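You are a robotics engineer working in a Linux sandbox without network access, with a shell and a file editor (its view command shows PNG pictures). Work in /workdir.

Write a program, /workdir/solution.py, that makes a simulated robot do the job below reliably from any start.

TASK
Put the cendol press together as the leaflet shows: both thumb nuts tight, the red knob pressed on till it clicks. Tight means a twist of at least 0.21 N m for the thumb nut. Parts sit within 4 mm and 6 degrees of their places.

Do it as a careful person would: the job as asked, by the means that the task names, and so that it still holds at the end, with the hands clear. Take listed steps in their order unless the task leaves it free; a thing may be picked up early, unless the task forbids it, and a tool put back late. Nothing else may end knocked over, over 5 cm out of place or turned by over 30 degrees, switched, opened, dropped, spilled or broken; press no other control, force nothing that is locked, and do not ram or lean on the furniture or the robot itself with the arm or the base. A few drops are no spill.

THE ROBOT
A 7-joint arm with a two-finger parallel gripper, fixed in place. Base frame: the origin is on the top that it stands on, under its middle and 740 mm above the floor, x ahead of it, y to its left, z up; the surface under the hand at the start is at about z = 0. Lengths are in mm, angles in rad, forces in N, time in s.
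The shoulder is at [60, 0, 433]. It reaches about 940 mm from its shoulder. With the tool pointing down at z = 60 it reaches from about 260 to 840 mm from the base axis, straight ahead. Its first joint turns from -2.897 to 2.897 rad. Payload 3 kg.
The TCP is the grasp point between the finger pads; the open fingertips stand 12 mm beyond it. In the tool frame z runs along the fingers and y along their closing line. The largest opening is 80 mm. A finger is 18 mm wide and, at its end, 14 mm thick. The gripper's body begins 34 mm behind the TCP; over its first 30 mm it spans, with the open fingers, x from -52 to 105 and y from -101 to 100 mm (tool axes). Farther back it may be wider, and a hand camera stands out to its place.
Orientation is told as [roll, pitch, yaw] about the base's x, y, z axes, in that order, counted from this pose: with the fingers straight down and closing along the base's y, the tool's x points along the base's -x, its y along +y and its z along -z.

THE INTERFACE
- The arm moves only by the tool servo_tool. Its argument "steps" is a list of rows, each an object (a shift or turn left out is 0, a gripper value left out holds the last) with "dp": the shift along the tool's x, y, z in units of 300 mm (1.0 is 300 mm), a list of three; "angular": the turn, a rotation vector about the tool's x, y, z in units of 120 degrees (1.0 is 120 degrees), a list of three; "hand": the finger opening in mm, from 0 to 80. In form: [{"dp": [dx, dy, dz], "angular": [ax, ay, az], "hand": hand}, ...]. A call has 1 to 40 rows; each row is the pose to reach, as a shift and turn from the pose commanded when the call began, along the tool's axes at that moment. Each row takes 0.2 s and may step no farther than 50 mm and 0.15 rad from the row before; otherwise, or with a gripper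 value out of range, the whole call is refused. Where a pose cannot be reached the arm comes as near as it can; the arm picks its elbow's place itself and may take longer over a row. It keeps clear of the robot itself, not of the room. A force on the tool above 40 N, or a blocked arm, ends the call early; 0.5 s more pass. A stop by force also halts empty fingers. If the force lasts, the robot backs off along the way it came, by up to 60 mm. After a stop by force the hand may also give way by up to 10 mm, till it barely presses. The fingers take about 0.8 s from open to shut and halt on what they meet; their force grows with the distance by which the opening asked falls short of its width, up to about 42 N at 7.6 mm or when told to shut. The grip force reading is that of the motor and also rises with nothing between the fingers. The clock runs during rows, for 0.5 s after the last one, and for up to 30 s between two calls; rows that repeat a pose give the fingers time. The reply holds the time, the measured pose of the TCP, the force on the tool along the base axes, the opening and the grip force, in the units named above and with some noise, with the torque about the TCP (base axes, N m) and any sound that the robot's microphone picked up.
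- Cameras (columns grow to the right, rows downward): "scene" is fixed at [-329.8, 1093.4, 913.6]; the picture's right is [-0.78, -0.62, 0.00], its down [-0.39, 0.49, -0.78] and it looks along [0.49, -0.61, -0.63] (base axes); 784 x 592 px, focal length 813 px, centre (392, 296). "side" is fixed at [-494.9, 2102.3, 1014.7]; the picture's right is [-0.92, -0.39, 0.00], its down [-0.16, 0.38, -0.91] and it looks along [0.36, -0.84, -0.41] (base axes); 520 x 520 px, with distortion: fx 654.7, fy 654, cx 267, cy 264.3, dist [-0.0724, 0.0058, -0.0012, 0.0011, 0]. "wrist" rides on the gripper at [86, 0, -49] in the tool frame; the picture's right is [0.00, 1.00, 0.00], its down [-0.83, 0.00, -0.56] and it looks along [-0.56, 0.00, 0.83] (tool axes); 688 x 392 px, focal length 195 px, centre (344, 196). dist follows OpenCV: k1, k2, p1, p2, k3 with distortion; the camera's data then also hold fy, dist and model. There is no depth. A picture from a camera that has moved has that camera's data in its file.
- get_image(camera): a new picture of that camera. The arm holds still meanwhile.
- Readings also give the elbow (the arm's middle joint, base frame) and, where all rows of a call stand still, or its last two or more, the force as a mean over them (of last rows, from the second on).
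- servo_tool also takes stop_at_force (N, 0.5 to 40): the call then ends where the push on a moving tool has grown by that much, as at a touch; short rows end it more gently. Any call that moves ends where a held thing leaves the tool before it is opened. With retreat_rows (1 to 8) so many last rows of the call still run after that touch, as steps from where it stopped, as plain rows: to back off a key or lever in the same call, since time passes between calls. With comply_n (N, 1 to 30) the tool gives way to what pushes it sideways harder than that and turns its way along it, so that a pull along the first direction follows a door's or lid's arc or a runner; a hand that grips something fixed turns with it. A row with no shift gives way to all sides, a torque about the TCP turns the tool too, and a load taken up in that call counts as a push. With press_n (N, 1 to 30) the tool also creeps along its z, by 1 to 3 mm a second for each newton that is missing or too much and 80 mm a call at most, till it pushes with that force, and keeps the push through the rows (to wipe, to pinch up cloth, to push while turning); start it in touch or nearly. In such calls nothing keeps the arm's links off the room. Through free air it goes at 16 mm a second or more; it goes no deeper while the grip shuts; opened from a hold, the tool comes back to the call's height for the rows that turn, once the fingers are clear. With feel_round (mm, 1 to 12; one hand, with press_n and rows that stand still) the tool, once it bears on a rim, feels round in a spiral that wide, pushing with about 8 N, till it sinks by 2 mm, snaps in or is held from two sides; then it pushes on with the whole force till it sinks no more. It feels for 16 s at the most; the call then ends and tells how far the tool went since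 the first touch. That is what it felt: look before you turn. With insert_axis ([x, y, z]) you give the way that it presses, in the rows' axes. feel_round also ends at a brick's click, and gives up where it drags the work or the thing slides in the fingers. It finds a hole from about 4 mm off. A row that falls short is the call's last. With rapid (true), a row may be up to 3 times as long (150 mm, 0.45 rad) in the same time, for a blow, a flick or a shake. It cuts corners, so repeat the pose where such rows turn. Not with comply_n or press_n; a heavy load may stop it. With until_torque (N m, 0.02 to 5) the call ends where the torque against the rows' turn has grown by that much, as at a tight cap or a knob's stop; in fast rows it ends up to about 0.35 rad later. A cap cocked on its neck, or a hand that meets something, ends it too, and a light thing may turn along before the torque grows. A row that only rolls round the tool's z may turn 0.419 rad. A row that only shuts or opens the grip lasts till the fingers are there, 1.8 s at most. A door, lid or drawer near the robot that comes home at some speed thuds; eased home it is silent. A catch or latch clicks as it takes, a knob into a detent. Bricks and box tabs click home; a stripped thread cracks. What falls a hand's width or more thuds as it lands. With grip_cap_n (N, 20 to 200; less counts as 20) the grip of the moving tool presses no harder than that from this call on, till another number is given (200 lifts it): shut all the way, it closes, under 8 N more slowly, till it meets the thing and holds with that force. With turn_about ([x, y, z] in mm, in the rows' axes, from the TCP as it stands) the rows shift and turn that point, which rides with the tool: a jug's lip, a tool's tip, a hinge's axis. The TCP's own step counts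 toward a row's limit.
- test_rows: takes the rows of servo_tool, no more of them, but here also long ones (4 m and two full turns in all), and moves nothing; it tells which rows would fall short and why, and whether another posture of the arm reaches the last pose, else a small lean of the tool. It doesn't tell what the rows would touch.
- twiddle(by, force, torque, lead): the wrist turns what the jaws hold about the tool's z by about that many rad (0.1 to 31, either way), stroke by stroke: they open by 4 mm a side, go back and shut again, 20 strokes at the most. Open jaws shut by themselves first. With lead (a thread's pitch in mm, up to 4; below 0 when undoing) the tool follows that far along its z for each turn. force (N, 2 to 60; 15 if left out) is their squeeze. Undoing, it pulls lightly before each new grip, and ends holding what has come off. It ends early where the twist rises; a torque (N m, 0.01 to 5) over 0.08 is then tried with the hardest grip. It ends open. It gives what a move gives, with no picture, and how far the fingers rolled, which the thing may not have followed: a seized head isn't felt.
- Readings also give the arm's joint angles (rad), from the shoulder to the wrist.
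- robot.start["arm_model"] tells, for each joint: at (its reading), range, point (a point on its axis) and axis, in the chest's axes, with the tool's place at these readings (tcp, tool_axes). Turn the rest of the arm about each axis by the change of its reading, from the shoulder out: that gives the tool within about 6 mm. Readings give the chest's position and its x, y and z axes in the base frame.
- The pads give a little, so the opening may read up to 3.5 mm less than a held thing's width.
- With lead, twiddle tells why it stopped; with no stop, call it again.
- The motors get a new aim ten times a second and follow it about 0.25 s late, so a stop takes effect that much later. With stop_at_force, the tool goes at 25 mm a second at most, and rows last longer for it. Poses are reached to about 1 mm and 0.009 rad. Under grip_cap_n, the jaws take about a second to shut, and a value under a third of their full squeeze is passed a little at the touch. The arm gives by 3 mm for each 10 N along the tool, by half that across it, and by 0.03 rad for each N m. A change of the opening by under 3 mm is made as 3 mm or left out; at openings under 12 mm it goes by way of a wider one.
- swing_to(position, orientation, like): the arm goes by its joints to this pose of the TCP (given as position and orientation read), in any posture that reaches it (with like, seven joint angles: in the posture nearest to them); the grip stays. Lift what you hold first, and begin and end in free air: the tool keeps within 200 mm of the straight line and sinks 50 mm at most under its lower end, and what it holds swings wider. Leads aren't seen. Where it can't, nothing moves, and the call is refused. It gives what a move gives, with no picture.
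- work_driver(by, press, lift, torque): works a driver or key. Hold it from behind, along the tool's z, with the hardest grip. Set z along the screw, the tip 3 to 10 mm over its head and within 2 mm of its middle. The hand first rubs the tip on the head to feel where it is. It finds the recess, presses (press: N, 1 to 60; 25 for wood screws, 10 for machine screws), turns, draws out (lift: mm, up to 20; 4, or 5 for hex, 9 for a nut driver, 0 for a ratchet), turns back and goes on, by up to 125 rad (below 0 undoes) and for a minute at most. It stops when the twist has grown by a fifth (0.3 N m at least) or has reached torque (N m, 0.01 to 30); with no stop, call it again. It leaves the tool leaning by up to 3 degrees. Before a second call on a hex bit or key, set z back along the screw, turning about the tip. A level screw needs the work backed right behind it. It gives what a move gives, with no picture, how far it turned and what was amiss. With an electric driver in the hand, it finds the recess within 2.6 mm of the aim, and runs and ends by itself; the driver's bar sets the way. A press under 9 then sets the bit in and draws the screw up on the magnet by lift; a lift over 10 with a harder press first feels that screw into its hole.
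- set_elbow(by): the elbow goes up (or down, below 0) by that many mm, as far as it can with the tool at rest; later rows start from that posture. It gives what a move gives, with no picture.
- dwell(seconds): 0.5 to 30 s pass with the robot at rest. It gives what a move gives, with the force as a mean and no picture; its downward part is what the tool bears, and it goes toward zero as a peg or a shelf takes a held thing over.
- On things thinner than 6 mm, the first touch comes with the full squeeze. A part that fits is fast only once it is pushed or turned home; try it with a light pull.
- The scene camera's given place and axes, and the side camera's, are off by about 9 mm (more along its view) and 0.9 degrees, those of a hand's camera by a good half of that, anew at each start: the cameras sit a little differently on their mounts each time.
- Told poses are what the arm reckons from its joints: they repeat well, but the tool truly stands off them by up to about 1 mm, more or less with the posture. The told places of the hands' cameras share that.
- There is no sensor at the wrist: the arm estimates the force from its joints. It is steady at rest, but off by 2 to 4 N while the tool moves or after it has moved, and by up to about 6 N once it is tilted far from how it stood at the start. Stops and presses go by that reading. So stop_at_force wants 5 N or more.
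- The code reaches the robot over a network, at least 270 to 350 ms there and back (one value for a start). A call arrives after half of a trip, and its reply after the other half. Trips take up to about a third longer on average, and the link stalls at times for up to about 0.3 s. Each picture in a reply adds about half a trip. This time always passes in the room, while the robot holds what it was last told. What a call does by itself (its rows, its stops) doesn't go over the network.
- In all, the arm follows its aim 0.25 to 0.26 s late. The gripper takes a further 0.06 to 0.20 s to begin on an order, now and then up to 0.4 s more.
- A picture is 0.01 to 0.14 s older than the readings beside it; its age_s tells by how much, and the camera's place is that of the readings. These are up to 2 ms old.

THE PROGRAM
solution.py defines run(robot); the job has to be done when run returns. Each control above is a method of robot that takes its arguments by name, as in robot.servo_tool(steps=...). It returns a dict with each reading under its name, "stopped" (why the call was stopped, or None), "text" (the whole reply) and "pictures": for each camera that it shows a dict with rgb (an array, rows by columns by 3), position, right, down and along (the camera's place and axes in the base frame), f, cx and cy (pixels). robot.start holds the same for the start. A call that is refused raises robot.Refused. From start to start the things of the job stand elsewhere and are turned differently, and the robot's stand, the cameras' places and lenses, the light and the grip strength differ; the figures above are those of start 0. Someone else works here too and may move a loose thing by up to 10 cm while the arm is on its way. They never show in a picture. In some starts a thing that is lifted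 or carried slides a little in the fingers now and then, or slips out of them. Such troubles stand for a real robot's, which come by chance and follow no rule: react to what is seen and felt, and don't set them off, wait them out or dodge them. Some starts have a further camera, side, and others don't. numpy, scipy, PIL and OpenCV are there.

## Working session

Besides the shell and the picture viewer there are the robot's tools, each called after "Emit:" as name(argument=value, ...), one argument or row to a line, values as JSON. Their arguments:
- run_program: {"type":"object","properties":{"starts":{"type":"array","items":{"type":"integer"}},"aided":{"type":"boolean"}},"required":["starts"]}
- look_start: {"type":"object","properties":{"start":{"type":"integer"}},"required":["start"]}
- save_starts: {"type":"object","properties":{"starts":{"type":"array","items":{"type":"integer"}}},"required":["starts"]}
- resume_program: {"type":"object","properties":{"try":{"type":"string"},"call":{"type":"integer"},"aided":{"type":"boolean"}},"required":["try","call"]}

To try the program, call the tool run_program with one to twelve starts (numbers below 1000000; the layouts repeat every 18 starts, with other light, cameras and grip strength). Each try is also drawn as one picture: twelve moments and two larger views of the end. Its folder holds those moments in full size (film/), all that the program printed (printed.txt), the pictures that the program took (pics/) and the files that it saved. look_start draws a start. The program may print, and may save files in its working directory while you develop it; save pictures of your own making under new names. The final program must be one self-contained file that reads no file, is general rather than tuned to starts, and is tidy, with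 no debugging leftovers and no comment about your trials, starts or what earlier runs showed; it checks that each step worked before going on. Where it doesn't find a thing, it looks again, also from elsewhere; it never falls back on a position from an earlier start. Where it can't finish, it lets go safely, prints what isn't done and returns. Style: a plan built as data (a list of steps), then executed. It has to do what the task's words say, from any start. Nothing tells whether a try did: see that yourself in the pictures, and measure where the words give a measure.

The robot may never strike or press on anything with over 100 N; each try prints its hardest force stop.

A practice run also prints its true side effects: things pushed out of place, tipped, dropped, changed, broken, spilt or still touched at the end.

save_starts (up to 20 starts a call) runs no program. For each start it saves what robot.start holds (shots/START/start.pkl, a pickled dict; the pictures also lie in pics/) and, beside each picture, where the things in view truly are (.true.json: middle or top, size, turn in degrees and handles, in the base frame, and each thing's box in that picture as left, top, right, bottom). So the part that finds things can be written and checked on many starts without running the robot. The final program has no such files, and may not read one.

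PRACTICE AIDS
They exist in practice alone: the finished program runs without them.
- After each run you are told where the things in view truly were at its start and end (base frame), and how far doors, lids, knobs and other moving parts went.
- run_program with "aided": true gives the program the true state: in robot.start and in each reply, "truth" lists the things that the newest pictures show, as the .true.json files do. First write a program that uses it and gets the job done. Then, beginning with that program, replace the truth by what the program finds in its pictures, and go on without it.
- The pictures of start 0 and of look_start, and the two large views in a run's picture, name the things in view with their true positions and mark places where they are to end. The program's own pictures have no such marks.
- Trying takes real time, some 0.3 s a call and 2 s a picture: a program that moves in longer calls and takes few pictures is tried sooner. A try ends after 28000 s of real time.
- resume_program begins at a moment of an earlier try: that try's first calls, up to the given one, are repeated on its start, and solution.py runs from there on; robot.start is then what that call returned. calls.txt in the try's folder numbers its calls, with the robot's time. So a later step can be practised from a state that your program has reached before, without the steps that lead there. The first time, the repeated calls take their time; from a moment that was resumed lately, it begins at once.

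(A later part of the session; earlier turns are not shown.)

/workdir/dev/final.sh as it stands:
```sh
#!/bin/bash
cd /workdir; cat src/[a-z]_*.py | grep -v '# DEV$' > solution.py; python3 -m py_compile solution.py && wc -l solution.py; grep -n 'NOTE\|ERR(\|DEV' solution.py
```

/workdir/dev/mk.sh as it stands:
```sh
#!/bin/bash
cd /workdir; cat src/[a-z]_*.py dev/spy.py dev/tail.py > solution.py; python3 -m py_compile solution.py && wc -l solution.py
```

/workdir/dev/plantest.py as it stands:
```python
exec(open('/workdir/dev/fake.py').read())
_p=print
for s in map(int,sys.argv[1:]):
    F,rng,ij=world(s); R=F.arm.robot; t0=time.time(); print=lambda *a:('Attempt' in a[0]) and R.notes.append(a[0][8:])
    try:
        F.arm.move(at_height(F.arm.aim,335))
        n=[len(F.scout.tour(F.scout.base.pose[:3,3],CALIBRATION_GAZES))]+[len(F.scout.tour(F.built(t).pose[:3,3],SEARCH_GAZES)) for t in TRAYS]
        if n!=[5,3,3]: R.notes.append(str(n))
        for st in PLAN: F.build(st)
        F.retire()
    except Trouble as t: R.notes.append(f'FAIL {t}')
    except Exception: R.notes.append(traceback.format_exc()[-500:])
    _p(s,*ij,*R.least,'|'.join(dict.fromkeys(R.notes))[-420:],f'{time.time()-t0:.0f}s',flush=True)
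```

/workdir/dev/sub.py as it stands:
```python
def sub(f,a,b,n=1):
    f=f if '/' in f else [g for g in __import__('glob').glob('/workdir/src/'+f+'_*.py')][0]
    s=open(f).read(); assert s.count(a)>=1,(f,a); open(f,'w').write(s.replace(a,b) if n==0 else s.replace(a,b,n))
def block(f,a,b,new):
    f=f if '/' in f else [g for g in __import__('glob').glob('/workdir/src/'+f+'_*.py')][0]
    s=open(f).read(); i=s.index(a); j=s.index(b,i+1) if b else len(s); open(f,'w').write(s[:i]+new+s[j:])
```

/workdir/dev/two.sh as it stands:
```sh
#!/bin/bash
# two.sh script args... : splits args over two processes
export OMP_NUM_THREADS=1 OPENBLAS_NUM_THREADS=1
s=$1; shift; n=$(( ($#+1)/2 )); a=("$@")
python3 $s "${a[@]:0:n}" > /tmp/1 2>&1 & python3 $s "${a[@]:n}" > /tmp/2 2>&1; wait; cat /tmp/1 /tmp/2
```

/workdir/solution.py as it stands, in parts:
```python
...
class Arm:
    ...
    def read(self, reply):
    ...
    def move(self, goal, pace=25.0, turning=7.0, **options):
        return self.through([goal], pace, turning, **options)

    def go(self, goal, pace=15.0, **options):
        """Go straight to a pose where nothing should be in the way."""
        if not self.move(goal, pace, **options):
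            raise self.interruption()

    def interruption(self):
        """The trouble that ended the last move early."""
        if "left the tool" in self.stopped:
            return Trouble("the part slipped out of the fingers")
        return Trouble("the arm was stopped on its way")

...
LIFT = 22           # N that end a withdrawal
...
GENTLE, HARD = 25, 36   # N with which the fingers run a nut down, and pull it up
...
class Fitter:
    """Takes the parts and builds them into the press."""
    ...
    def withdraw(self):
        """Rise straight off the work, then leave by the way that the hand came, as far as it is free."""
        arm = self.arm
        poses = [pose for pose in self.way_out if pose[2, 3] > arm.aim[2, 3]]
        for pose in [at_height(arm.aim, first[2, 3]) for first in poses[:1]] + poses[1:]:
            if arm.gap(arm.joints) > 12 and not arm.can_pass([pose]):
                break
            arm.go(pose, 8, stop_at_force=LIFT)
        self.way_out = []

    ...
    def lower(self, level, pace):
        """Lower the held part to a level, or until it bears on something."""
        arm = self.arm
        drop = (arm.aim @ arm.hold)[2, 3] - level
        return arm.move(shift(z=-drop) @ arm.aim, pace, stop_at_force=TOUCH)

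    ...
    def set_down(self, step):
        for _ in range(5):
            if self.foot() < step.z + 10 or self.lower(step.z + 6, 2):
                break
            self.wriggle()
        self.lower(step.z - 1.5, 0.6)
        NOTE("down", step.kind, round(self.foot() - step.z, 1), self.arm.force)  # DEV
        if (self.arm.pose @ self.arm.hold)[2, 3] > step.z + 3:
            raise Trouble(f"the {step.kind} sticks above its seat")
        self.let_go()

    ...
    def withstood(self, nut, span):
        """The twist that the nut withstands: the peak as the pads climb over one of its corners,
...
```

```bash
cd /workdir && grep -h "twists" runs/065*/log.txt | sed 's/.*\] \[/[/' | cut -c1-130; dev/mk.sh; cat >> solution.py <<'E'
_stroke=Fitter.stroke; _c=[0]
def _s(self,nut,angles,squeeze):
    r=_stroke(self,nut,angles,squeeze)
    if squeeze==GENTLE:
        _c[0]+=1
        if _c[0]==8: print('free nut reads',round(self.withstood(nut,angles),2))
    return r
Fitter.stroke=_s
E
```

```text
[ 0.13  0.02  0.31  0.41  0.29  0.36  0.21  0.22  0.24  0.13  0.04  0.14  0.05 -0.09  0.26  0.28]
[ 0.08 -0.05  0.16  0.52  0.35  0.45  0.27  0.22  0.14  0.17  0.02  0.03  0.02 -0.1  -0.16  0.35]
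[ 0.25  0.14  0.12  0.21  0.38  0.42  0.34  0.15  0.21  0.28  0.35  0.14  0.12  0.05 -0.1   0.04]
[0.12 0.05 0.02 0.09 0.33 0.52 0.52 0.38 0.19 0.2  0.16 0.16 0.05 0.11 0.07 0.1 ]
[ 0.22  0.17  0.19  0.08  0.05 -0.04 -0.07  0.37  0.45  0.22  0.37  0.25  0.23  0.17  0.05  0.15]
[ 0.29  0.23  0.1   0.11  0.17  0.14 -0.    0.14  0.43  0.4   0.2   0.27  0.18  0.28  0.27  0.2 ]
[ 0.23  0.16  0.01 -0.01 -0.07  0.27  0.43  0.38  0.25  0.15  0.24  0.11  0.19  0.08 -0.    0.02]
[ 0.13  0.11  0.08  0.04 -0.03 -0.05  0.29  0.28  0.32  0.19  0.23  0.21  0.13  0.11 -0.03  0.11]
[ 0.26  0.13  0.02  0.12  0.15 -0.09 -0.16  0.32  0.26  0.34  0.21  0.23  0.27  0.12  0.2   0.17]
[0.19 0.16 0.04 0.14 0.2  0.13 0.04 0.49 0.55 0.43 0.41 0.2  0.28 0.11 0.25 0.02]
[ 0.05  0.02  0.15  0.34  0.33  0.39  0.3   0.37  0.24  0.23  0.17 -0.03  0.01  0.09 -0.03  0.46]
[ 0.11 -0.02  0.    0.35  0.45  0.44  0.42  0.33  0.26  0.3   0.27  0.13  0.07  0.07 -0.04  0.26]
2140 solution.py
```

Emit:
run_program(
  starts=[82,83,84,85,86,87,88,89],
  aided=true,
)

```text
start 82: the program ran to its end; ended at 1753 s after 989 calls; force stops 0; side effects: none; picture: runs/066_start82/film.png
truly, at the start (base frame, mm): press base middle [278.0, 385.0, 89.0], turned 9.0 degrees; enamel bowl middle [333.0, 596.0, 24.0], turned 40.0 degrees; spacer middle [321.0, 242.0, 37.0], turned 179.0 degrees; spacer middle [324.0, 180.0, 41.0], turned -135.0 degrees; cradle plate middle [263.0, 110.0, 23.0], turned -90.0 degrees; yoke bar middle [190.0, 110.0, 25.0], turned -90.0 degrees; sieve cup middle [195.0, 695.0, 15.0], turned -64.0 degrees; barrel middle [370.0, 717.0, 34.0], turned -90.0 degrees; plunger middle [301.0, 731.0, 78.0], turned 83.0 degrees; barrel lid middle [200.0, 615.0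, 12.0], turned 87.0 degrees; thumb nut middle [335.0, 129.0, 12.0], turned -7.0 degrees; thumb nut middle [329.0, 33.0, 12.0], turned -90.0 degrees; palm knob middle [210.0, 553.0, 20.0], turned -90.0 degrees; draining tray middle [285.0, 635.0, 7.0], turned -90.0 degrees; cendol press leaflet middle [557.0, 432.0, 133.0], turned -89.0 degrees; ribbed tray middle [285.0, 110.0, 10.0], turned -90.0 degrees
truly, at the end (base frame, mm): press base middle [278.0, 384.0, 89.0], turned 9.0 degrees; enamel bowl middle [278.0, 385.0, 38.0], turned -57.0 degrees; spacer middle [202.0, 373.0, 115.0], turned -144.0 degrees; spacer middle [352.0, 396.0, 115.0], turned -135.0 degrees; cradle plate middle [278.0, 385.0, 74.0], turned -172.0 degrees; yoke bar middle [278.0, 385.0, 158.0], turned -171.0 degrees; sieve cup middle [277.0, 385.0, 82.0], turned -61.0 degrees; barrel middle [277.0, 385.0, 112.0], turned 19.0 degrees; plunger middle [277.0, 385.0, 156.0], turned -20.0 degrees; barrel lid middle [278.0, 385.0, 144.0], turned 36.0 degrees; thumb nut middle [203.0, 373.0, 172.0], turned -16.0 degrees; thumb nut middle [353.0, 396.0, 172.0], turned -64.0 degrees; palm knob middle [277.0, 385.0, 238.0], turned -140.0 degrees; cendol press leaflet middle [557.0, 432.0, 133.0], turned -89.0 degrees; draining tray middle [285.0, 635.0, 7.0], turned -90.0 degrees
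Attempt 1 at the bowl: the bowl has slid too far in the fingers.
free nut reads 0.08
The nut withstands 0.44 N m.
The nut withstands 0.45 N m.
The press is assembled.

start 83: the program ran to its end; ended at 1689 s after 944 calls; force stops 0; side effects: none; picture: runs/066_start83/film.png
truly, at the start (base frame, mm): press base middle [293.0, 179.0, 89.0], turned -169.0 degrees; enamel bowl middle [334.0, 360.0, 24.0], turned 0.0 degrees; spacer middle [320.0, -177.0, 41.0], turned 143.0 degrees; spacer middle [319.0, -130.0, 41.0], turned 66.0 degrees; cradle plate middle [263.0, -90.0, 23.0], turned -90.0 degrees; yoke bar middle [190.0, -90.0, 25.0], turned -90.0 degrees; sieve cup middle [217.0, 530.0, 15.0], turned -90.0 degrees; barrel middle [377.0, 530.0, 34.0], turned -90.0 degrees; plunger middle [290.0, 488.0, 78.0], turned 168.0 degrees; barrel lid middle [218.0, 448.0, 12.0], turned -90.0 degrees; thumb nut middle [360.0, -62.0, 12.0], turned -90.0 degrees; thumb nut middle [360.0, -118.0, 12.0], turned -90.0 degrees; palm knob middle [218.0, 366.0, 20.0], turned -90.0 degrees; draining tray middle [293.0, 448.0, 7.0], turned -90.0 degrees; green napkin middle [288.0, 690.0, 15.0], its own corners [[259.0, 669.0, 1.0], [233.0, 700.0, 30.0], [226.0, 751.0, 3.0], [384.0, 616.0, 1.0]], 29% lying open; cendol press leaflet middle [553.0, 200.0, 133.0], turned -88.0 degrees
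truly, at the end (base frame, mm): press base middle [293.0, 179.0, 89.0], turned -169.0 degrees; enamel bowl middle [293.0, 180.0, 38.0], turned -60.0 degrees; spacer middle [368.0, 193.0, 115.0], turned -172.0 degrees; spacer middle [218.0, 164.0, 115.0], turned 166.0 degrees; cradle plate middle [293.0, 179.0, 74.0], turned 11.0 degrees; yoke bar middle [293.0, 179.0, 158.0], turned 11.0 degrees; sieve cup middle [293.0, 179.0, 82.0], turned 171.0 degrees; barrel middle [294.0, 179.0, 112.0], turned -99.0 degrees; plunger middle [294.0, 179.0, 156.0], turned 140.0 degrees; barrel lid middle [293.0, 180.0, 144.0], turned -93.0 degrees; thumb nut middle [219.0, 165.0, 172.0], turned -104.0 degrees; thumb nut middle [368.0, 193.0, 172.0], turned -13.0 degrees; palm knob middle [294.0, 179.0, 238.0], turned -169.0 degrees; cendol press leaflet middle [553.0, 200.0, 133.0], turned -88.0 degrees
free nut reads 0.02
The nut withstands 0.37 N m.
The nut withstands 0.36 N m.
The press is assembled.

start 84: the program ran to its end; ended at 1691 s after 933 calls; force stops 0; side effects: none; picture: runs/066_start84/film.png
truly, at the start (base frame, mm): press base middle [319.0, 330.0, 89.0], turned 29.0 degrees; enamel bowl middle [353.0, 546.0, 24.0], turned -51.0 degrees; spacer middle [328.0, 148.0, 41.0], turned -122.0 degrees; spacer middle [357.0, -14.0, 41.0], turned -87.0 degrees; cradle plate middle [256.0, 56.0, 23.0], turned -87.0 degrees; yoke bar middle [183.0, 52.0, 25.0], turned -87.0 degrees; sieve cup middle [209.0, 674.0, 15.0], turned -163.0 degrees; barrel middle [391.0, 678.0, 34.0], turned -86.0 degrees; plunger middle [307.0, 663.0, 78.0], turned 22.0 degrees; barrel lid middle [237.0, 586.0, 12.0], turned -86.0 degrees; thumb nut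 middle [331.0, 82.0, 12.0], turned 61.0 degrees; thumb nut middle [354.0, 33.0, 12.0], turned -87.0 degrees; palm knob middle [227.0, 511.0, 20.0], turned -114.0 degrees
truly, at the end (base frame, mm): press base middle [319.0, 330.0, 89.0], turned 29.0 degrees; enamel bowl middle [319.0, 331.0, 38.0], turned 179.0 degrees; spacer middle [252.0, 293.0, 115.0], turned -84.0 degrees; spacer middle [386.0, 366.0, 115.0], turned -18.0 degrees; cradle plate middle [319.0, 331.0, 74.0], turned -151.0 degrees; yoke bar middle [319.0, 331.0, 158.0], turned 29.0 degrees; sieve cup middle [319.0, 330.0, 82.0], turned 136.0 degrees; barrel middle [319.0, 331.0, 112.0], turned -158.0 degrees; plunger middle [319.0, 331.0, 156.0], turned -60.0 degrees; barrel lid middle [319.0, 331.0, 144.0], turned -115.0 degrees; thumb nut middle [252.0, 293.0, 172.0], turned 81.0 degrees; thumb nut middle [386.0, 367.0, 172.0], turned -82.0 degrees; palm knob middle [319.0, 331.0, 238.0], turned -115.0 degrees; cendol press leaflet middle [566.0, 339.0, 133.0], turned -89.0 degrees
free nut reads 0.12
The nut withstands 0.36 N m.
The nut withstands 0.40 N m.
The press is assembled.

start 85: the program ran to its end; ended at 2050 s after 1087 calls; force stops 0; side effects: none; picture: runs/066_start85/film.png
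truly, at the start (base frame, mm): press base middle [264.0, 324.0, 89.0], turned -97.0 degrees; enamel bowl middle [355.0, 526.0, 24.0], turned -89.0 degrees; spacer middle [346.0, 164.0, 41.0], turned 32.0 degrees; spacer middle [347.0, -9.0, 41.0], turned -38.0 degrees; cradle plate middle [260.0, 71.0, 23.0], turned -88.0 degrees; yoke bar middle [187.0, 69.0, 25.0], turned -88.0 degrees; sieve cup middle [217.0, 683.0, 15.0], turned 98.0 degrees; barrel middle [379.0, 669.0, 34.0], turned -89.0 degrees; plunger middle [299.0, 668.0, 78.0], turned -89.0 degrees; barrel lid middle [220.0, 585.0, 12.0], turned -89.0 degrees; thumb nut middle [356.0, 103.0, 12.0], turned -88.0 degrees; thumb nut middle [358.0, 47.0, 12.0], turned -88.0 degrees; palm knob middle [240.0, 494.0, 20.0], turned -162.0 degrees; draining tray middle [295.0, 586.0, 7.0], turned -89.0 degrees
truly, at the end (base frame, mm): press base middle [264.0, 324.0, 89.0], turned -97.0 degrees; enamel bowl middle [264.0, 324.0, 38.0], turned -36.0 degrees; spacer middle [254.0, 248.0, 115.0], turned 32.0 degrees; spacer middle [274.0, 400.0, 115.0], turned 9.0 degrees; cradle plate middle [265.0, 324.0, 74.0], turned 83.0 degrees; yoke bar middle [265.0, 324.0, 158.0], turned 83.0 degrees; sieve cup middle [265.0, 325.0, 82.0], turned 1.0 degrees; barrel middle [265.0, 325.0, 112.0], turned -65.0 degrees; plunger middle [265.0, 324.0, 156.0], turned -167.0 degrees; barrel lid middle [266.0, 324.0, 144.0], turned 149.0 degrees; thumb nut middle [254.0, 248.0, 172.0], turned -54.0 degrees; thumb nut middle [274.0, 399.0, 172.0], turned -88.0 degrees; palm knob middle [265.0, 324.0, 238.0], turned 170.0 degrees; cendol press leaflet middle [560.0, 376.0, 133.0], turned -89.0 degrees
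Attempt 1 at the cradle: the arm was stopped on its way.
Attempt 1 at the lid: the part slipped out of the fingers.
Attempt 1 at the nut: the fingers do not hold the nut.
free nut reads 0.03
The nut withstands 0.46 N m.
The nut withstands 0.48 N m.
The press is assembled.

start 86: the program ran to its end; ended at 1780 s after 979 calls; force stops 1, the hardest at 40 N; side effects: none; picture: runs/066_start86/film.png
truly, at the start (base frame, mm): press base middle [321.0, 208.0, 89.0], turned 20.0 degrees; enamel bowl middle [315.0, 462.0, 24.0], turned 83.0 degrees; spacer middle [343.0, 42.0, 41.0], turned -83.0 degrees; spacer middle [363.0, -107.0, 41.0], turned -83.0 degrees; cradle plate middle [257.0, -45.0, 23.0], turned -83.0 degrees; yoke bar middle [184.0, -54.0, 25.0], turned -83.0 degrees; sieve cup middle [220.0, 573.0, 15.0], turned 81.0 degrees; barrel middle [386.0, 558.0, 34.0], turned -99.0 degrees; plunger middle [307.0, 571.0, 78.0], turned -99.0 degrees; barrel lid middle [215.0, 502.0, 12.0], turned -99.0 degrees; thumb nut middle [349.0, -5.0, 12.0], turned -83.0 degrees; thumb nut middle [357.0, -60.0, 12.0], turned -83.0 degrees; palm knob middle [207.0, 344.0, 16.0], turned 92.0 degrees; draining tray middle [289.0, 491.0, 7.0], turned -99.0 degrees
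truly, at the end (base frame, mm): press base middle [321.0, 208.0, 89.0], turned 20.0 degrees; enamel bowl middle [320.0, 209.0, 38.0], turned 31.0 degrees; spacer middle [249.0, 182.0, 115.0], turned -53.0 degrees; spacer middle [392.0, 233.0, 115.0], turned -34.0 degrees; cradle plate middle [321.0, 208.0, 74.0], turned 20.0 degrees; yoke bar middle [321.0, 207.0, 158.0], turned 20.0 degrees; sieve cup middle [321.0, 208.0, 82.0], turned 91.0 degrees; barrel middle [322.0, 208.0, 112.0], turned -60.0 degrees; plunger middle [322.0, 208.0, 156.0], turned 169.0 degrees; barrel lid middle [321.0, 208.0, 144.0], turned -94.0 degrees; thumb nut middle [249.0, 182.0, 172.0], turned -47.0 degrees; thumb nut middle [392.0, 233.0, 172.0], turned -87.0 degrees; palm knob middle [322.0, 208.0, 238.0], turned 62.0 degrees; cendol press leaflet middle [561.0, 193.0, 133.0], turned -87.0 degrees
free nut reads 0.05
The nut withstands 0.37 N m.
Attempt 1 at the nut: the part slipped out of the fingers.
The nut withstands 0.51 N m.
The press is assembled.

start 87: the program ran to its end; ended at 1597 s after 902 calls; force stops 0; side effects: none; picture: runs/066_start87/film.png
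truly, at the start (base frame, mm): press base middle [347.0, -103.0, 89.0], turned 58.0 degrees; enamel bowl middle [509.0, 21.0, 24.0], turned -135.0 degrees; spacer middle [247.0, -266.0, 41.0], turned -135.0 degrees; spacer middle [140.0, -371.0, 41.0], turned -135.0 degrees; cradle plate middle [126.0, -249.0, 23.0], turned -135.0 degrees; yoke bar middle [74.0, -197.0, 25.0], turned -135.0 degrees; sieve cup middle [514.0, 217.0, 15.0], turned -135.0 degrees; barrel middle [627.0, 104.0, 34.0], turned -135.0 degrees; plunger middle [535.0, 134.0, 78.0], turned -147.0 degrees; barrel lid middle [456.0, 159.0, 12.0], turned -135.0 degrees; thumb nut middle [214.0, -299.0, 12.0], turned -135.0 degrees; thumb nut middle [174.0, -338.0, 12.0], turned -135.0 degrees; palm knob middle [371.0, 116.0, 20.0], turned -18.0 degrees; draining tray middle [509.0, 106.0, 7.0], turned -135.0 degrees
truly, at the end (base frame, mm): press base middle [346.0, -103.0, 89.0], turned 57.0 degrees; enamel bowl middle [347.0, -102.0, 38.0], turned -139.0 degrees; spacer middle [305.0, -167.0, 115.0], turned -129.0 degrees; spacer middle [387.0, -39.0, 115.0], turned -79.0 degrees; cradle plate middle [346.0, -103.0, 74.0], turned -123.0 degrees; yoke bar middle [347.0, -103.0, 158.0], turned 57.0 degrees; sieve cup middle [347.0, -103.0, 82.0], turned 62.0 degrees; barrel middle [346.0, -103.0, 112.0], turned -78.0 degrees; plunger middle [346.0, -103.0, 156.0], turned -178.0 degrees; barrel lid middle [346.0, -103.0, 144.0], turned -177.0 degrees; thumb nut middle [305.0, -167.0, 172.0], turned -115.0 degrees; thumb nut middle [387.0, -39.0, 172.0], turned 174.0 degrees; palm knob middle [346.0, -103.0, 238.0], turned 19.0 degrees; cendol press leaflet middle [510.0, -259.0, 133.0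], turned -132.0 degrees
free nut reads 0.11
The nut withstands 0.47 N m.
The nut withstands 0.48 N m.
The press is assembled.

start 88: the program ran to its end; ended at 2357 s after 1237 calls; force stops 0; side effects: none; picture: runs/066_start88/film.png
truly, at the start (base frame, mm): press base middle [303.0, 274.0, 89.0], turned 169.0 degrees; enamel bowl middle [345.0, 475.0, 24.0], turned -90.0 degrees; spacer middle [360.0, 85.0, 41.0], turned -90.0 degrees; spacer middle [360.0, -65.0, 41.0], turned -90.0 degrees; cradle plate middle [263.0, 10.0, 23.0], turned -90.0 degrees; yoke bar middle [190.0, 10.0, 25.0], turned -90.0 degrees; sieve cup middle [210.0, 617.0, 15.0], turned -90.0 degrees; barrel middle [370.0, 617.0, 34.0], turned -90.0 degrees; plunger middle [290.0, 617.0, 78.0], turned -90.0 degrees; barrel lid middle [186.0, 449.0, 12.0], turned -69.0 degrees; thumb nut middle [360.0, 38.0, 12.0], turned -90.0 degrees; thumb nut middle [360.0, -18.0, 12.0], turned -90.0 degrees; palm knob middle [307.0, 563.0, 20.0], turned -92.0 degrees; cendol press leaflet middle [543.0, 352.0, 133.0], turned -90.0 degrees; ribbed tray middle [285.0, 10.0, 10.0], turned -90.0 degrees
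truly, at the end (base frame, mm): press base middle [303.0, 274.0, 89.0], turned 169.0 degrees; enamel bowl middle [304.0, 273.0, 38.0], turned -68.0 degrees; spacer middle [378.0, 258.0, 115.0], turned -97.0 degrees; spacer middle [229.0, 289.0, 115.0], turned -108.0 degrees; cradle plate middle [304.0, 274.0, 74.0], turned -11.0 degrees; yoke bar middle [304.0, 274.0, 158.0], turned 168.0 degrees; sieve cup middle [304.0, 274.0, 82.0], turned -59.0 degrees; barrel middle [305.0, 274.0, 112.0], turned -51.0 degrees; plunger middle [305.0, 274.0, 156.0], turned -162.0 degrees; barrel lid middle [305.0, 274.0, 144.0], turned -123.0 degrees; thumb nut middle [378.0, 259.0, 172.0], turned -101.0 degrees; thumb nut middle [229.0, 289.0, 172.0], turned 48.0 degrees; palm knob middle [305.0, 274.0, 238.0], turned -54.0 degrees; cendol press leaflet middle [543.0, 352.0, 133.0], turned -90.0 degrees
Attempt 1 at the spacer: the spacer has slid too far in the fingers.
Attempt 1 at the sieve: the part slipped out of the fingers.
Attempt 1 at the yoke: the yoke has slid too far in the fingers.
free nut reads 0.11
The nut withstands 0.49 N m.
Attempt 1 at the nut: the part slipped out of the fingers.
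The nut withstands 0.51 N m.
The press is assembled.

start 89: the program ran to its end; ended at 1665 s after 962 calls; force stops 0; side effects: none; picture: runs/066_start89/film.png
truly, at the start (base frame, mm): press base middle [383.0, -16.0, 89.0], turned -136.0 degrees; enamel bowl middle [604.0, 86.0, 24.0], turned -130.0 degrees; spacer middle [330.0, -176.0, 41.0], turned -13.0 degrees; spacer middle [178.0, -274.0, 41.0], turned -74.0 degrees; cradle plate middle [193.0, -179.0, 23.0], turned -135.0 degrees; yoke bar middle [141.0, -127.0, 25.0], turned -135.0 degrees; sieve cup middle [594.0, 282.0, 15.0], turned -130.0 degrees; barrel middle [715.0, 178.0, 34.0], turned -130.0 degrees; plunger middle [655.0, 230.0, 78.0], turned -130.0 degrees; barrel lid middle [566.0, 190.0, 12.0], turned -43.0 degrees; thumb nut middle [266.0, -214.0, 12.0], turned 167.0 degrees; thumb nut middle [242.0, -267.0, 12.0], turned -135.0 degrees; palm knob middle [498.0, 106.0, 20.0], turned -124.0 degrees; cendol press leaflet middle [582.0, -221.0, 133.0], turned -135.0 degrees; draining tray middle [598.0, 171.0, 7.0], turned -130.0 degrees
truly, at the end (base frame, mm): press base middle [383.0, -16.0, 89.0], turned -136.0 degrees; enamel bowl middle [383.0, -17.0, 38.0], turned -178.0 degrees; spacer middle [328.0, -69.0, 115.0], turned -10.0 degrees; spacer middle [439.0, 36.0, 115.0], turned 6.0 degrees; cradle plate middle [384.0, -15.0, 74.0], turned -136.0 degrees; yoke bar middle [383.0, -16.0, 158.0], turned 43.0 degrees; sieve cup middle [384.0, -15.0, 82.0], turned -107.0 degrees; barrel middle [384.0, -16.0, 112.0], turned -57.0 degrees; plunger middle [384.0, -16.0, 156.0], turned 132.0 degrees; barrel lid middle [384.0, -16.0, 144.0], turned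 -77.0 degrees; thumb nut middle [328.0, -68.0, 172.0], turned 10.0 degrees; thumb nut middle [438.0, 36.0, 172.0], turned -157.0 degrees; palm knob middle [384.0, -16.0, 238.0], turned -170.0 degrees; cendol press leaflet middle [582.0, -221.0, 133.0], turned -135.0 degrees; ribbed tray middle [209.0, -195.0, 10.0], turned -135.0 degrees
free nut reads 0.13
The nut withstands 0.43 N m.
The nut withstands 0.48 N m.
The press is assembled.
```

```bash
cd /workdir && grep -B16 -A1 "Attempt 1 at the cradle" runs/066_start85/log.txt | grep -v "track" | cut -c1-215; echo; grep -n "stopped" runs/066_start86/log.txt | grep -v "force asked\|torque\|force was asked\|: force" | cut -c1-260 | head
```

```text
## pinpoint cradle 320 0.82 [0.39 0.14 0.85 0.   0.   0.02] err [ 0.4  0.1  0.8 -0.1]
77 t140.4 servo11 {'stop_at_force': 10} p[260.3,71.3,40.7] o[0.002,0.002,2.218] F[-0.9,-1.1,1.4] M[0.05,-0.16,-0.14] w4.8/0.0 q[-0.28,0.65,0.26,2.7,-2.43,0.25,0.16]  
78 t142.5 servo6 {'stop_at_force': 9} p[260.6,71.1,25.8] o[0.002,0.0,2.218] F[-0.5,-1.1,1.9] M[0.01,-0.02,-0.12] w4.8/0.0 q[-0.3,0.71,0.27,2.66,-2.45,0.28,0.17]  
79 picture cradle_approach
## pinpoint cradle 423 0.78 [ 0.16 -0.07  0.68  0.    0.01  0.02] err [ 0.4 -0.1  0.7 -0.1]
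80 t149.0 servo1 {'grip_cap_n': 200} p[260.4,71.2,25.7] o[0.002,0.0,2.218] F[-0.6,-1.2,1.8] M[0.08,-0.06,-0.12] w17.9/0.1 q[-0.3,0.71,0.27,2.66,-2.46,0.28,0.17]  {'mean force': [-0.46,-1.08,1.93]}
81 picture cradle_shut_on
## gauge cradle 94 0.64 3.2 [-0.17 -0.25  0.22  0.03 -0.03  1.55] err [ 0.5 -0.8  0.5  0.4]
82 t151.0 servo2 {'stop_at_force': 22} p[260.2,71.2,41.0] o[0.004,0.0,2.218] F[-0.5,-1.1,-2.7] M[-0.08,-0.02,-0.14] w18.2/0.1 q[-0.28,0.65,0.26,2.7,-2.43,0.25,0.15]  
83 t153.8 servo7 {'stop_at_force': 22} p[260.6,71.6,90.6] o[0.405,-0.12,2.19] F[-0.3,0.3,-2.9] M[-0.11,0.28,-0.18] w18.2/0.1 q[0.78,0.77,-0.54,2.42,-2.47,-0.57,0.56]  
84 t155.8 servo13 {'stop_at_force': 22} p[259.3,70.6,116.4] o[0.426,-0.129,2.187] F[1.1,0.5,-3.5] M[-0.14,0.2,-0.05] w18.2/0.0 q[0.56,0.65,-0.28,2.4,-2.86,-0.57,0.96]  {'out of reach,approached as far as the arm can
>> Attempt 1 at the cradle: the arm was stopped on its way.
85 t159.9 swing  p[493.5,130.8,278.4] o[-0.485,0.483,1.922] F[-1.3,0.0,-1.7] M[-0.12,-0.15,-0.04] w18.4/0.0 q[0.7,-0.07,-0.41,2.65,-1.6,0.41,-0.28]  

169:98 t190.3 servo13 {'stop_at_force': 13} p[320.9,207.1,77.1] o[0.002,0.0,0.989] F[1.7,0.1,1.1] M[0.07,0.36,-0.02] w18.6/0.0 q[0.67,0.48,-0.02,2.81,-0.08,-0.14,-0.26] stopped in row 13: the force on the tool passed its limit at 
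1035:711 t1271.1 servo2 {'stop_at_force': 22} p[356.7,-60.2,35.8] o[0.003,-0.002,0.002] F[1.4,0.7,-1.1] M[0.1,0.16,-0.08] w0.0/27.5 q[-0.19,0.66,-0.02,2.81,-0.04,-0.32,-0.17] stopped in row 2: the held thing left the tool; the commande 
```

```bash
cd /workdir && sed -n 158,174p runs/066_start86/log.txt | cut -c1-200; echo; for r in runs/066* runs/065*; do grep -B1 "## down" $r/log.txt | grep -v '^--' | paste - - | sed -E 's/.*(stopped in row [0-9]+).*## down/S/; s/.*## down//; s/\[[^]]*[ ]([-0-9.]+) *\]/F\1/' | tr '\n' ';'; echo; done; grep -c "passed its limit" runs/059*/log.txt runs/06[0456]*/log.txt | grep -v ':0'
```

```text
92 picture cradle_thread
## gauge cradle 92 0.63 0.2 [-0.01  0.06  0.14 -0.12  0.04 -0.14] err [-0.2 -0.3 -0.3  0.1]
## pinpoint post 66 0.75 [-0.17  0.22  0.32 -0.    0.   -0.  ] err [-0.2 -0.4  0.3]
## pinpoint post 76 0.72 [-0.31  0.06 -0.64 -0.   -0.   -0.  ] err [-0.4 -0.2 -0.6]
93 t171.8 servo1 {'stop_at_force': 13} p[321.0,207.3,188.6] o[0.003,0.0,0.991] F[1.9,0.3,-1.2] M[0.2,0.34,0.03] w18.6/0.0 q[0.59,-0.02,0.09,2.93,0.02,0.23,-0.33]  
94 t174.6 servo10 {'stop_at_force': 13} p[320.9,207.2,178.2] o[0.003,0.002,0.991] F[0.9,0.6,-1.3] M[0.14,0.22,0.04] w18.6/0.0 q[0.58,0.03,0.08,2.92,0.0,0.2,-0.32]  
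95 picture cradle_thread
## gauge cradle 92 0.63 0.2 [-0.02  0.03  0.11 -0.09  0.11 -0.18] err [-0.3 -0.5  0.4  0.2]
## gate cradle post (0, 0, 0) -6.5 [ 0.9  0.6 -1.3]
96 t184.2 servo40 {'stop_at_force': 13} p[320.6,207.0,99.8] o[0.003,0.002,0.991] F[1.7,0.3,-1.5] M[0.16,0.24,0.02] w18.6/0.0 q[0.66,0.38,-0.01,2.84,-0.08,-0.08,-0.26]  
97 t186.8 servo9 {'stop_at_force': 13} p[321.3,207.3,82.6] o[0.003,0.0,0.991] F[1.9,-0.6,-1.5] M[0.1,0.22,0.0] w18.6/0.1 q[0.67,0.45,-0.02,2.82,-0.08,-0.13,-0.26]  
98 t190.3 servo13 {'stop_at_force': 13} p[320.9,207.1,77.1] o[0.002,0.0,0.989] F[1.7,0.1,1.1] M[0.07,0.36,-0.02] w18.6/0.0 q[0.67,0.48,-0.02,2.81,-0.08,-0.14,-0.26] stopped in row 13: the force on the
## down cradle 0.6 [1.7 0.1 1.1]
99 t196.1 servo1  p[320.9,207.1,77.1] o[0.002,0.0,0.989] F[1.3,-0.2,-0.2] M[0.21,0.08,-0.12] w18.6/0.0 q[0.67,0.48,-0.02,2.81,-0.08,-0.14,-0.26]  {'mean force': [0.92,0.02,0.23]}
100 t197.7 servo1 {'grip_cap_n': 200} p[321.3,207.2,77.1] o[0.002,-0.002,0.988] F[1.2,0.1,-0.5] M[0.18,0.0,0.02] w4.8/0.1 q[0.67,0.48,-0.02,2.81,-0.08,-0.14,-0.26]  {'mean force': [1.85,-0.2,-0.03]}
101 t203.4 servo16 {'stop_at_force': 22} p[320.7,206.8,198.6] o[0.002,-0.002,0.989] F[1.1,0.7,-1.6] M[0.11,0.22,-0.02] w4.8/0.0 q[0.58,-0.06,0.1,2.93,0.03,0.27,-0.34]  
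102 t205.1 servo4  p[303.0,261.5,209.3] o[0.0,0.0,0.988] F[0.9,-0.4,-0.1] M[0.2,-0.01,-0.08] w4.8/0.0 q[0.64,-0.05,0.19,2.86,0.03,0.33,-0.19]  

 bowl -0.3 F3.4; cradle 0.8 F5.6; spacer -0.4 F3.7; spacer -0.3 F3.6; sieve 0.5 F4.7; barrel 0.0 F4.2; plunger 0.3 F8.; lid -0.3 F4.2;
 bowl -0.9 F-0.6; cradle 0.3 F5.5; spacer -0.3 F2.3; spacer 0.2 F2.9; sieve -0.1 F1.; barrel -0.0 F2.2; plunger -0.4 F2.5; lid -0.0 F3.6;
 bowl -0.2 F4.7; cradle 0.7 F6.6; spacer 0.0 F5.1; spacer -0.5 F4.4; sieve 0.6 F2.8; barrel 0.2 F3.7; plunger 0.8 F7.4; lid -0.8 F3.2;
 bowl -0.3 F4.; cradle 1.4 F6.3; spacer 0.6 F8.3; spacer -0.0 F5.2; sieve 0.5 F5.9; barrel -0.4 F3.9; plunger 0.5 F6.2; lid 0.0 F5.3;
 bowl -1.0 F2.5;S cradle 0.6 F1.1; spacer -0.4 F4.4; spacer 0.1 F7.8; sieve 0.3 F4.2; barrel -0.2 F3.9; plunger 0.1 F5.; lid 0.6 F8.5;
 bowl -0.1 F2.3; cradle 0.5 F6.9; spacer 0.4 F9.6; spacer -0.1 F3.1; sieve 0.3 F4.; barrel 0.2 F4.6; plunger 0.1 F6.6; lid -0.1 F3.1;
 bowl 0.8 F5.5;S cradle 1.5 F0.1; spacer 0.6 F1.1; spacer 0.7 F6.8; sieve 1.3 F6.1; barrel 0.4 F2.1; plunger 0.5 F4.1; lid 0.1 F5.7;
 bowl -0.9 F2.1;S cradle 0.5 F0.6; spacer 0.3 F5.5; spacer -0.2 F3.7; sieve 0.3 F2.5; barrel -0.1 F1.5; plunger -0.1 F1.7; lid 0.5 F6.3;
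 bowl -0.5 F3.4; cradle 0.1 F3.; spacer -0.3 F4.8; spacer 0.1 F4.9; sieve -0.1 F3.9; barrel -0.0 F3.2; plunger -0.1 F4.2; lid 0.6 F4.6;
 bowl 0.1 F3.1; cradle 1.3 F7.5; spacer 0.9 F6.8; spacer 0.5 F6.2; sieve 0.9 F4.8; barrel 1.0 F5.9; plunger 0.0 F2.4; lid 0.5 F7.8;
runs/060_start63/log.txt:2
runs/066_start86/log.txt:1
```

```bash
cd /workdir && python3 - <<'E'
exec(open('dev/sub.py').read())
sub('k','self.lower(step.z - 1.5, 0.6)','self.lower(step.z - 0.8, 0.6)')
sub('k','''            arm.go(pose, 8, stop_at_force=LIFT)
''','''            if not arm.move(pose, 8, stop_at_force=LIFT):
                if arm.stopped:
                    raise arm.interruption()
                break
''')
E
dev/final.sh; awk 'length>110' solution.py; dev/two.sh dev/plantest.py 5 41
```

```text
2061 solution.py
5 12 14 1.7 sieve:let_go  __init__
    self.trace()
    ~~~~~~~~~~^^
  File "/workdir/src/h_eyes.py", line 31, in trace
    outlines = [Outline(self.kind, self.pose, view, self.blockers) for view in self.views]
                ~~~~~~~^^^^^^^^^^^^^^^^^^^^^^^^^^^^^^^^^^^^^^^^^^^
  File "/workdir/src/g_view.py", line 98, in __init__
    eye = view.camera()[:3, 3]
          ^^^^^^^^^^^
AttributeError: 'NoneType' object has no attribute 'camera'
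 44s
41 11 17 -9.0 cradle:let_go  __init__
    self.trace()
    ~~~~~~~~~~^^
  File "/workdir/src/h_eyes.py", line 31, in trace
    outlines = [Outline(self.kind, self.pose, view, self.blockers) for view in self.views]
                ~~~~~~~^^^^^^^^^^^^^^^^^^^^^^^^^^^^^^^^^^^^^^^^^^^
  File "/workdir/src/g_view.py", line 98, in __init__
    eye = view.camera()[:3, 3]
          ^^^^^^^^^^^
AttributeError: 'NoneType' object has no attribute 'camera'
 49s
```

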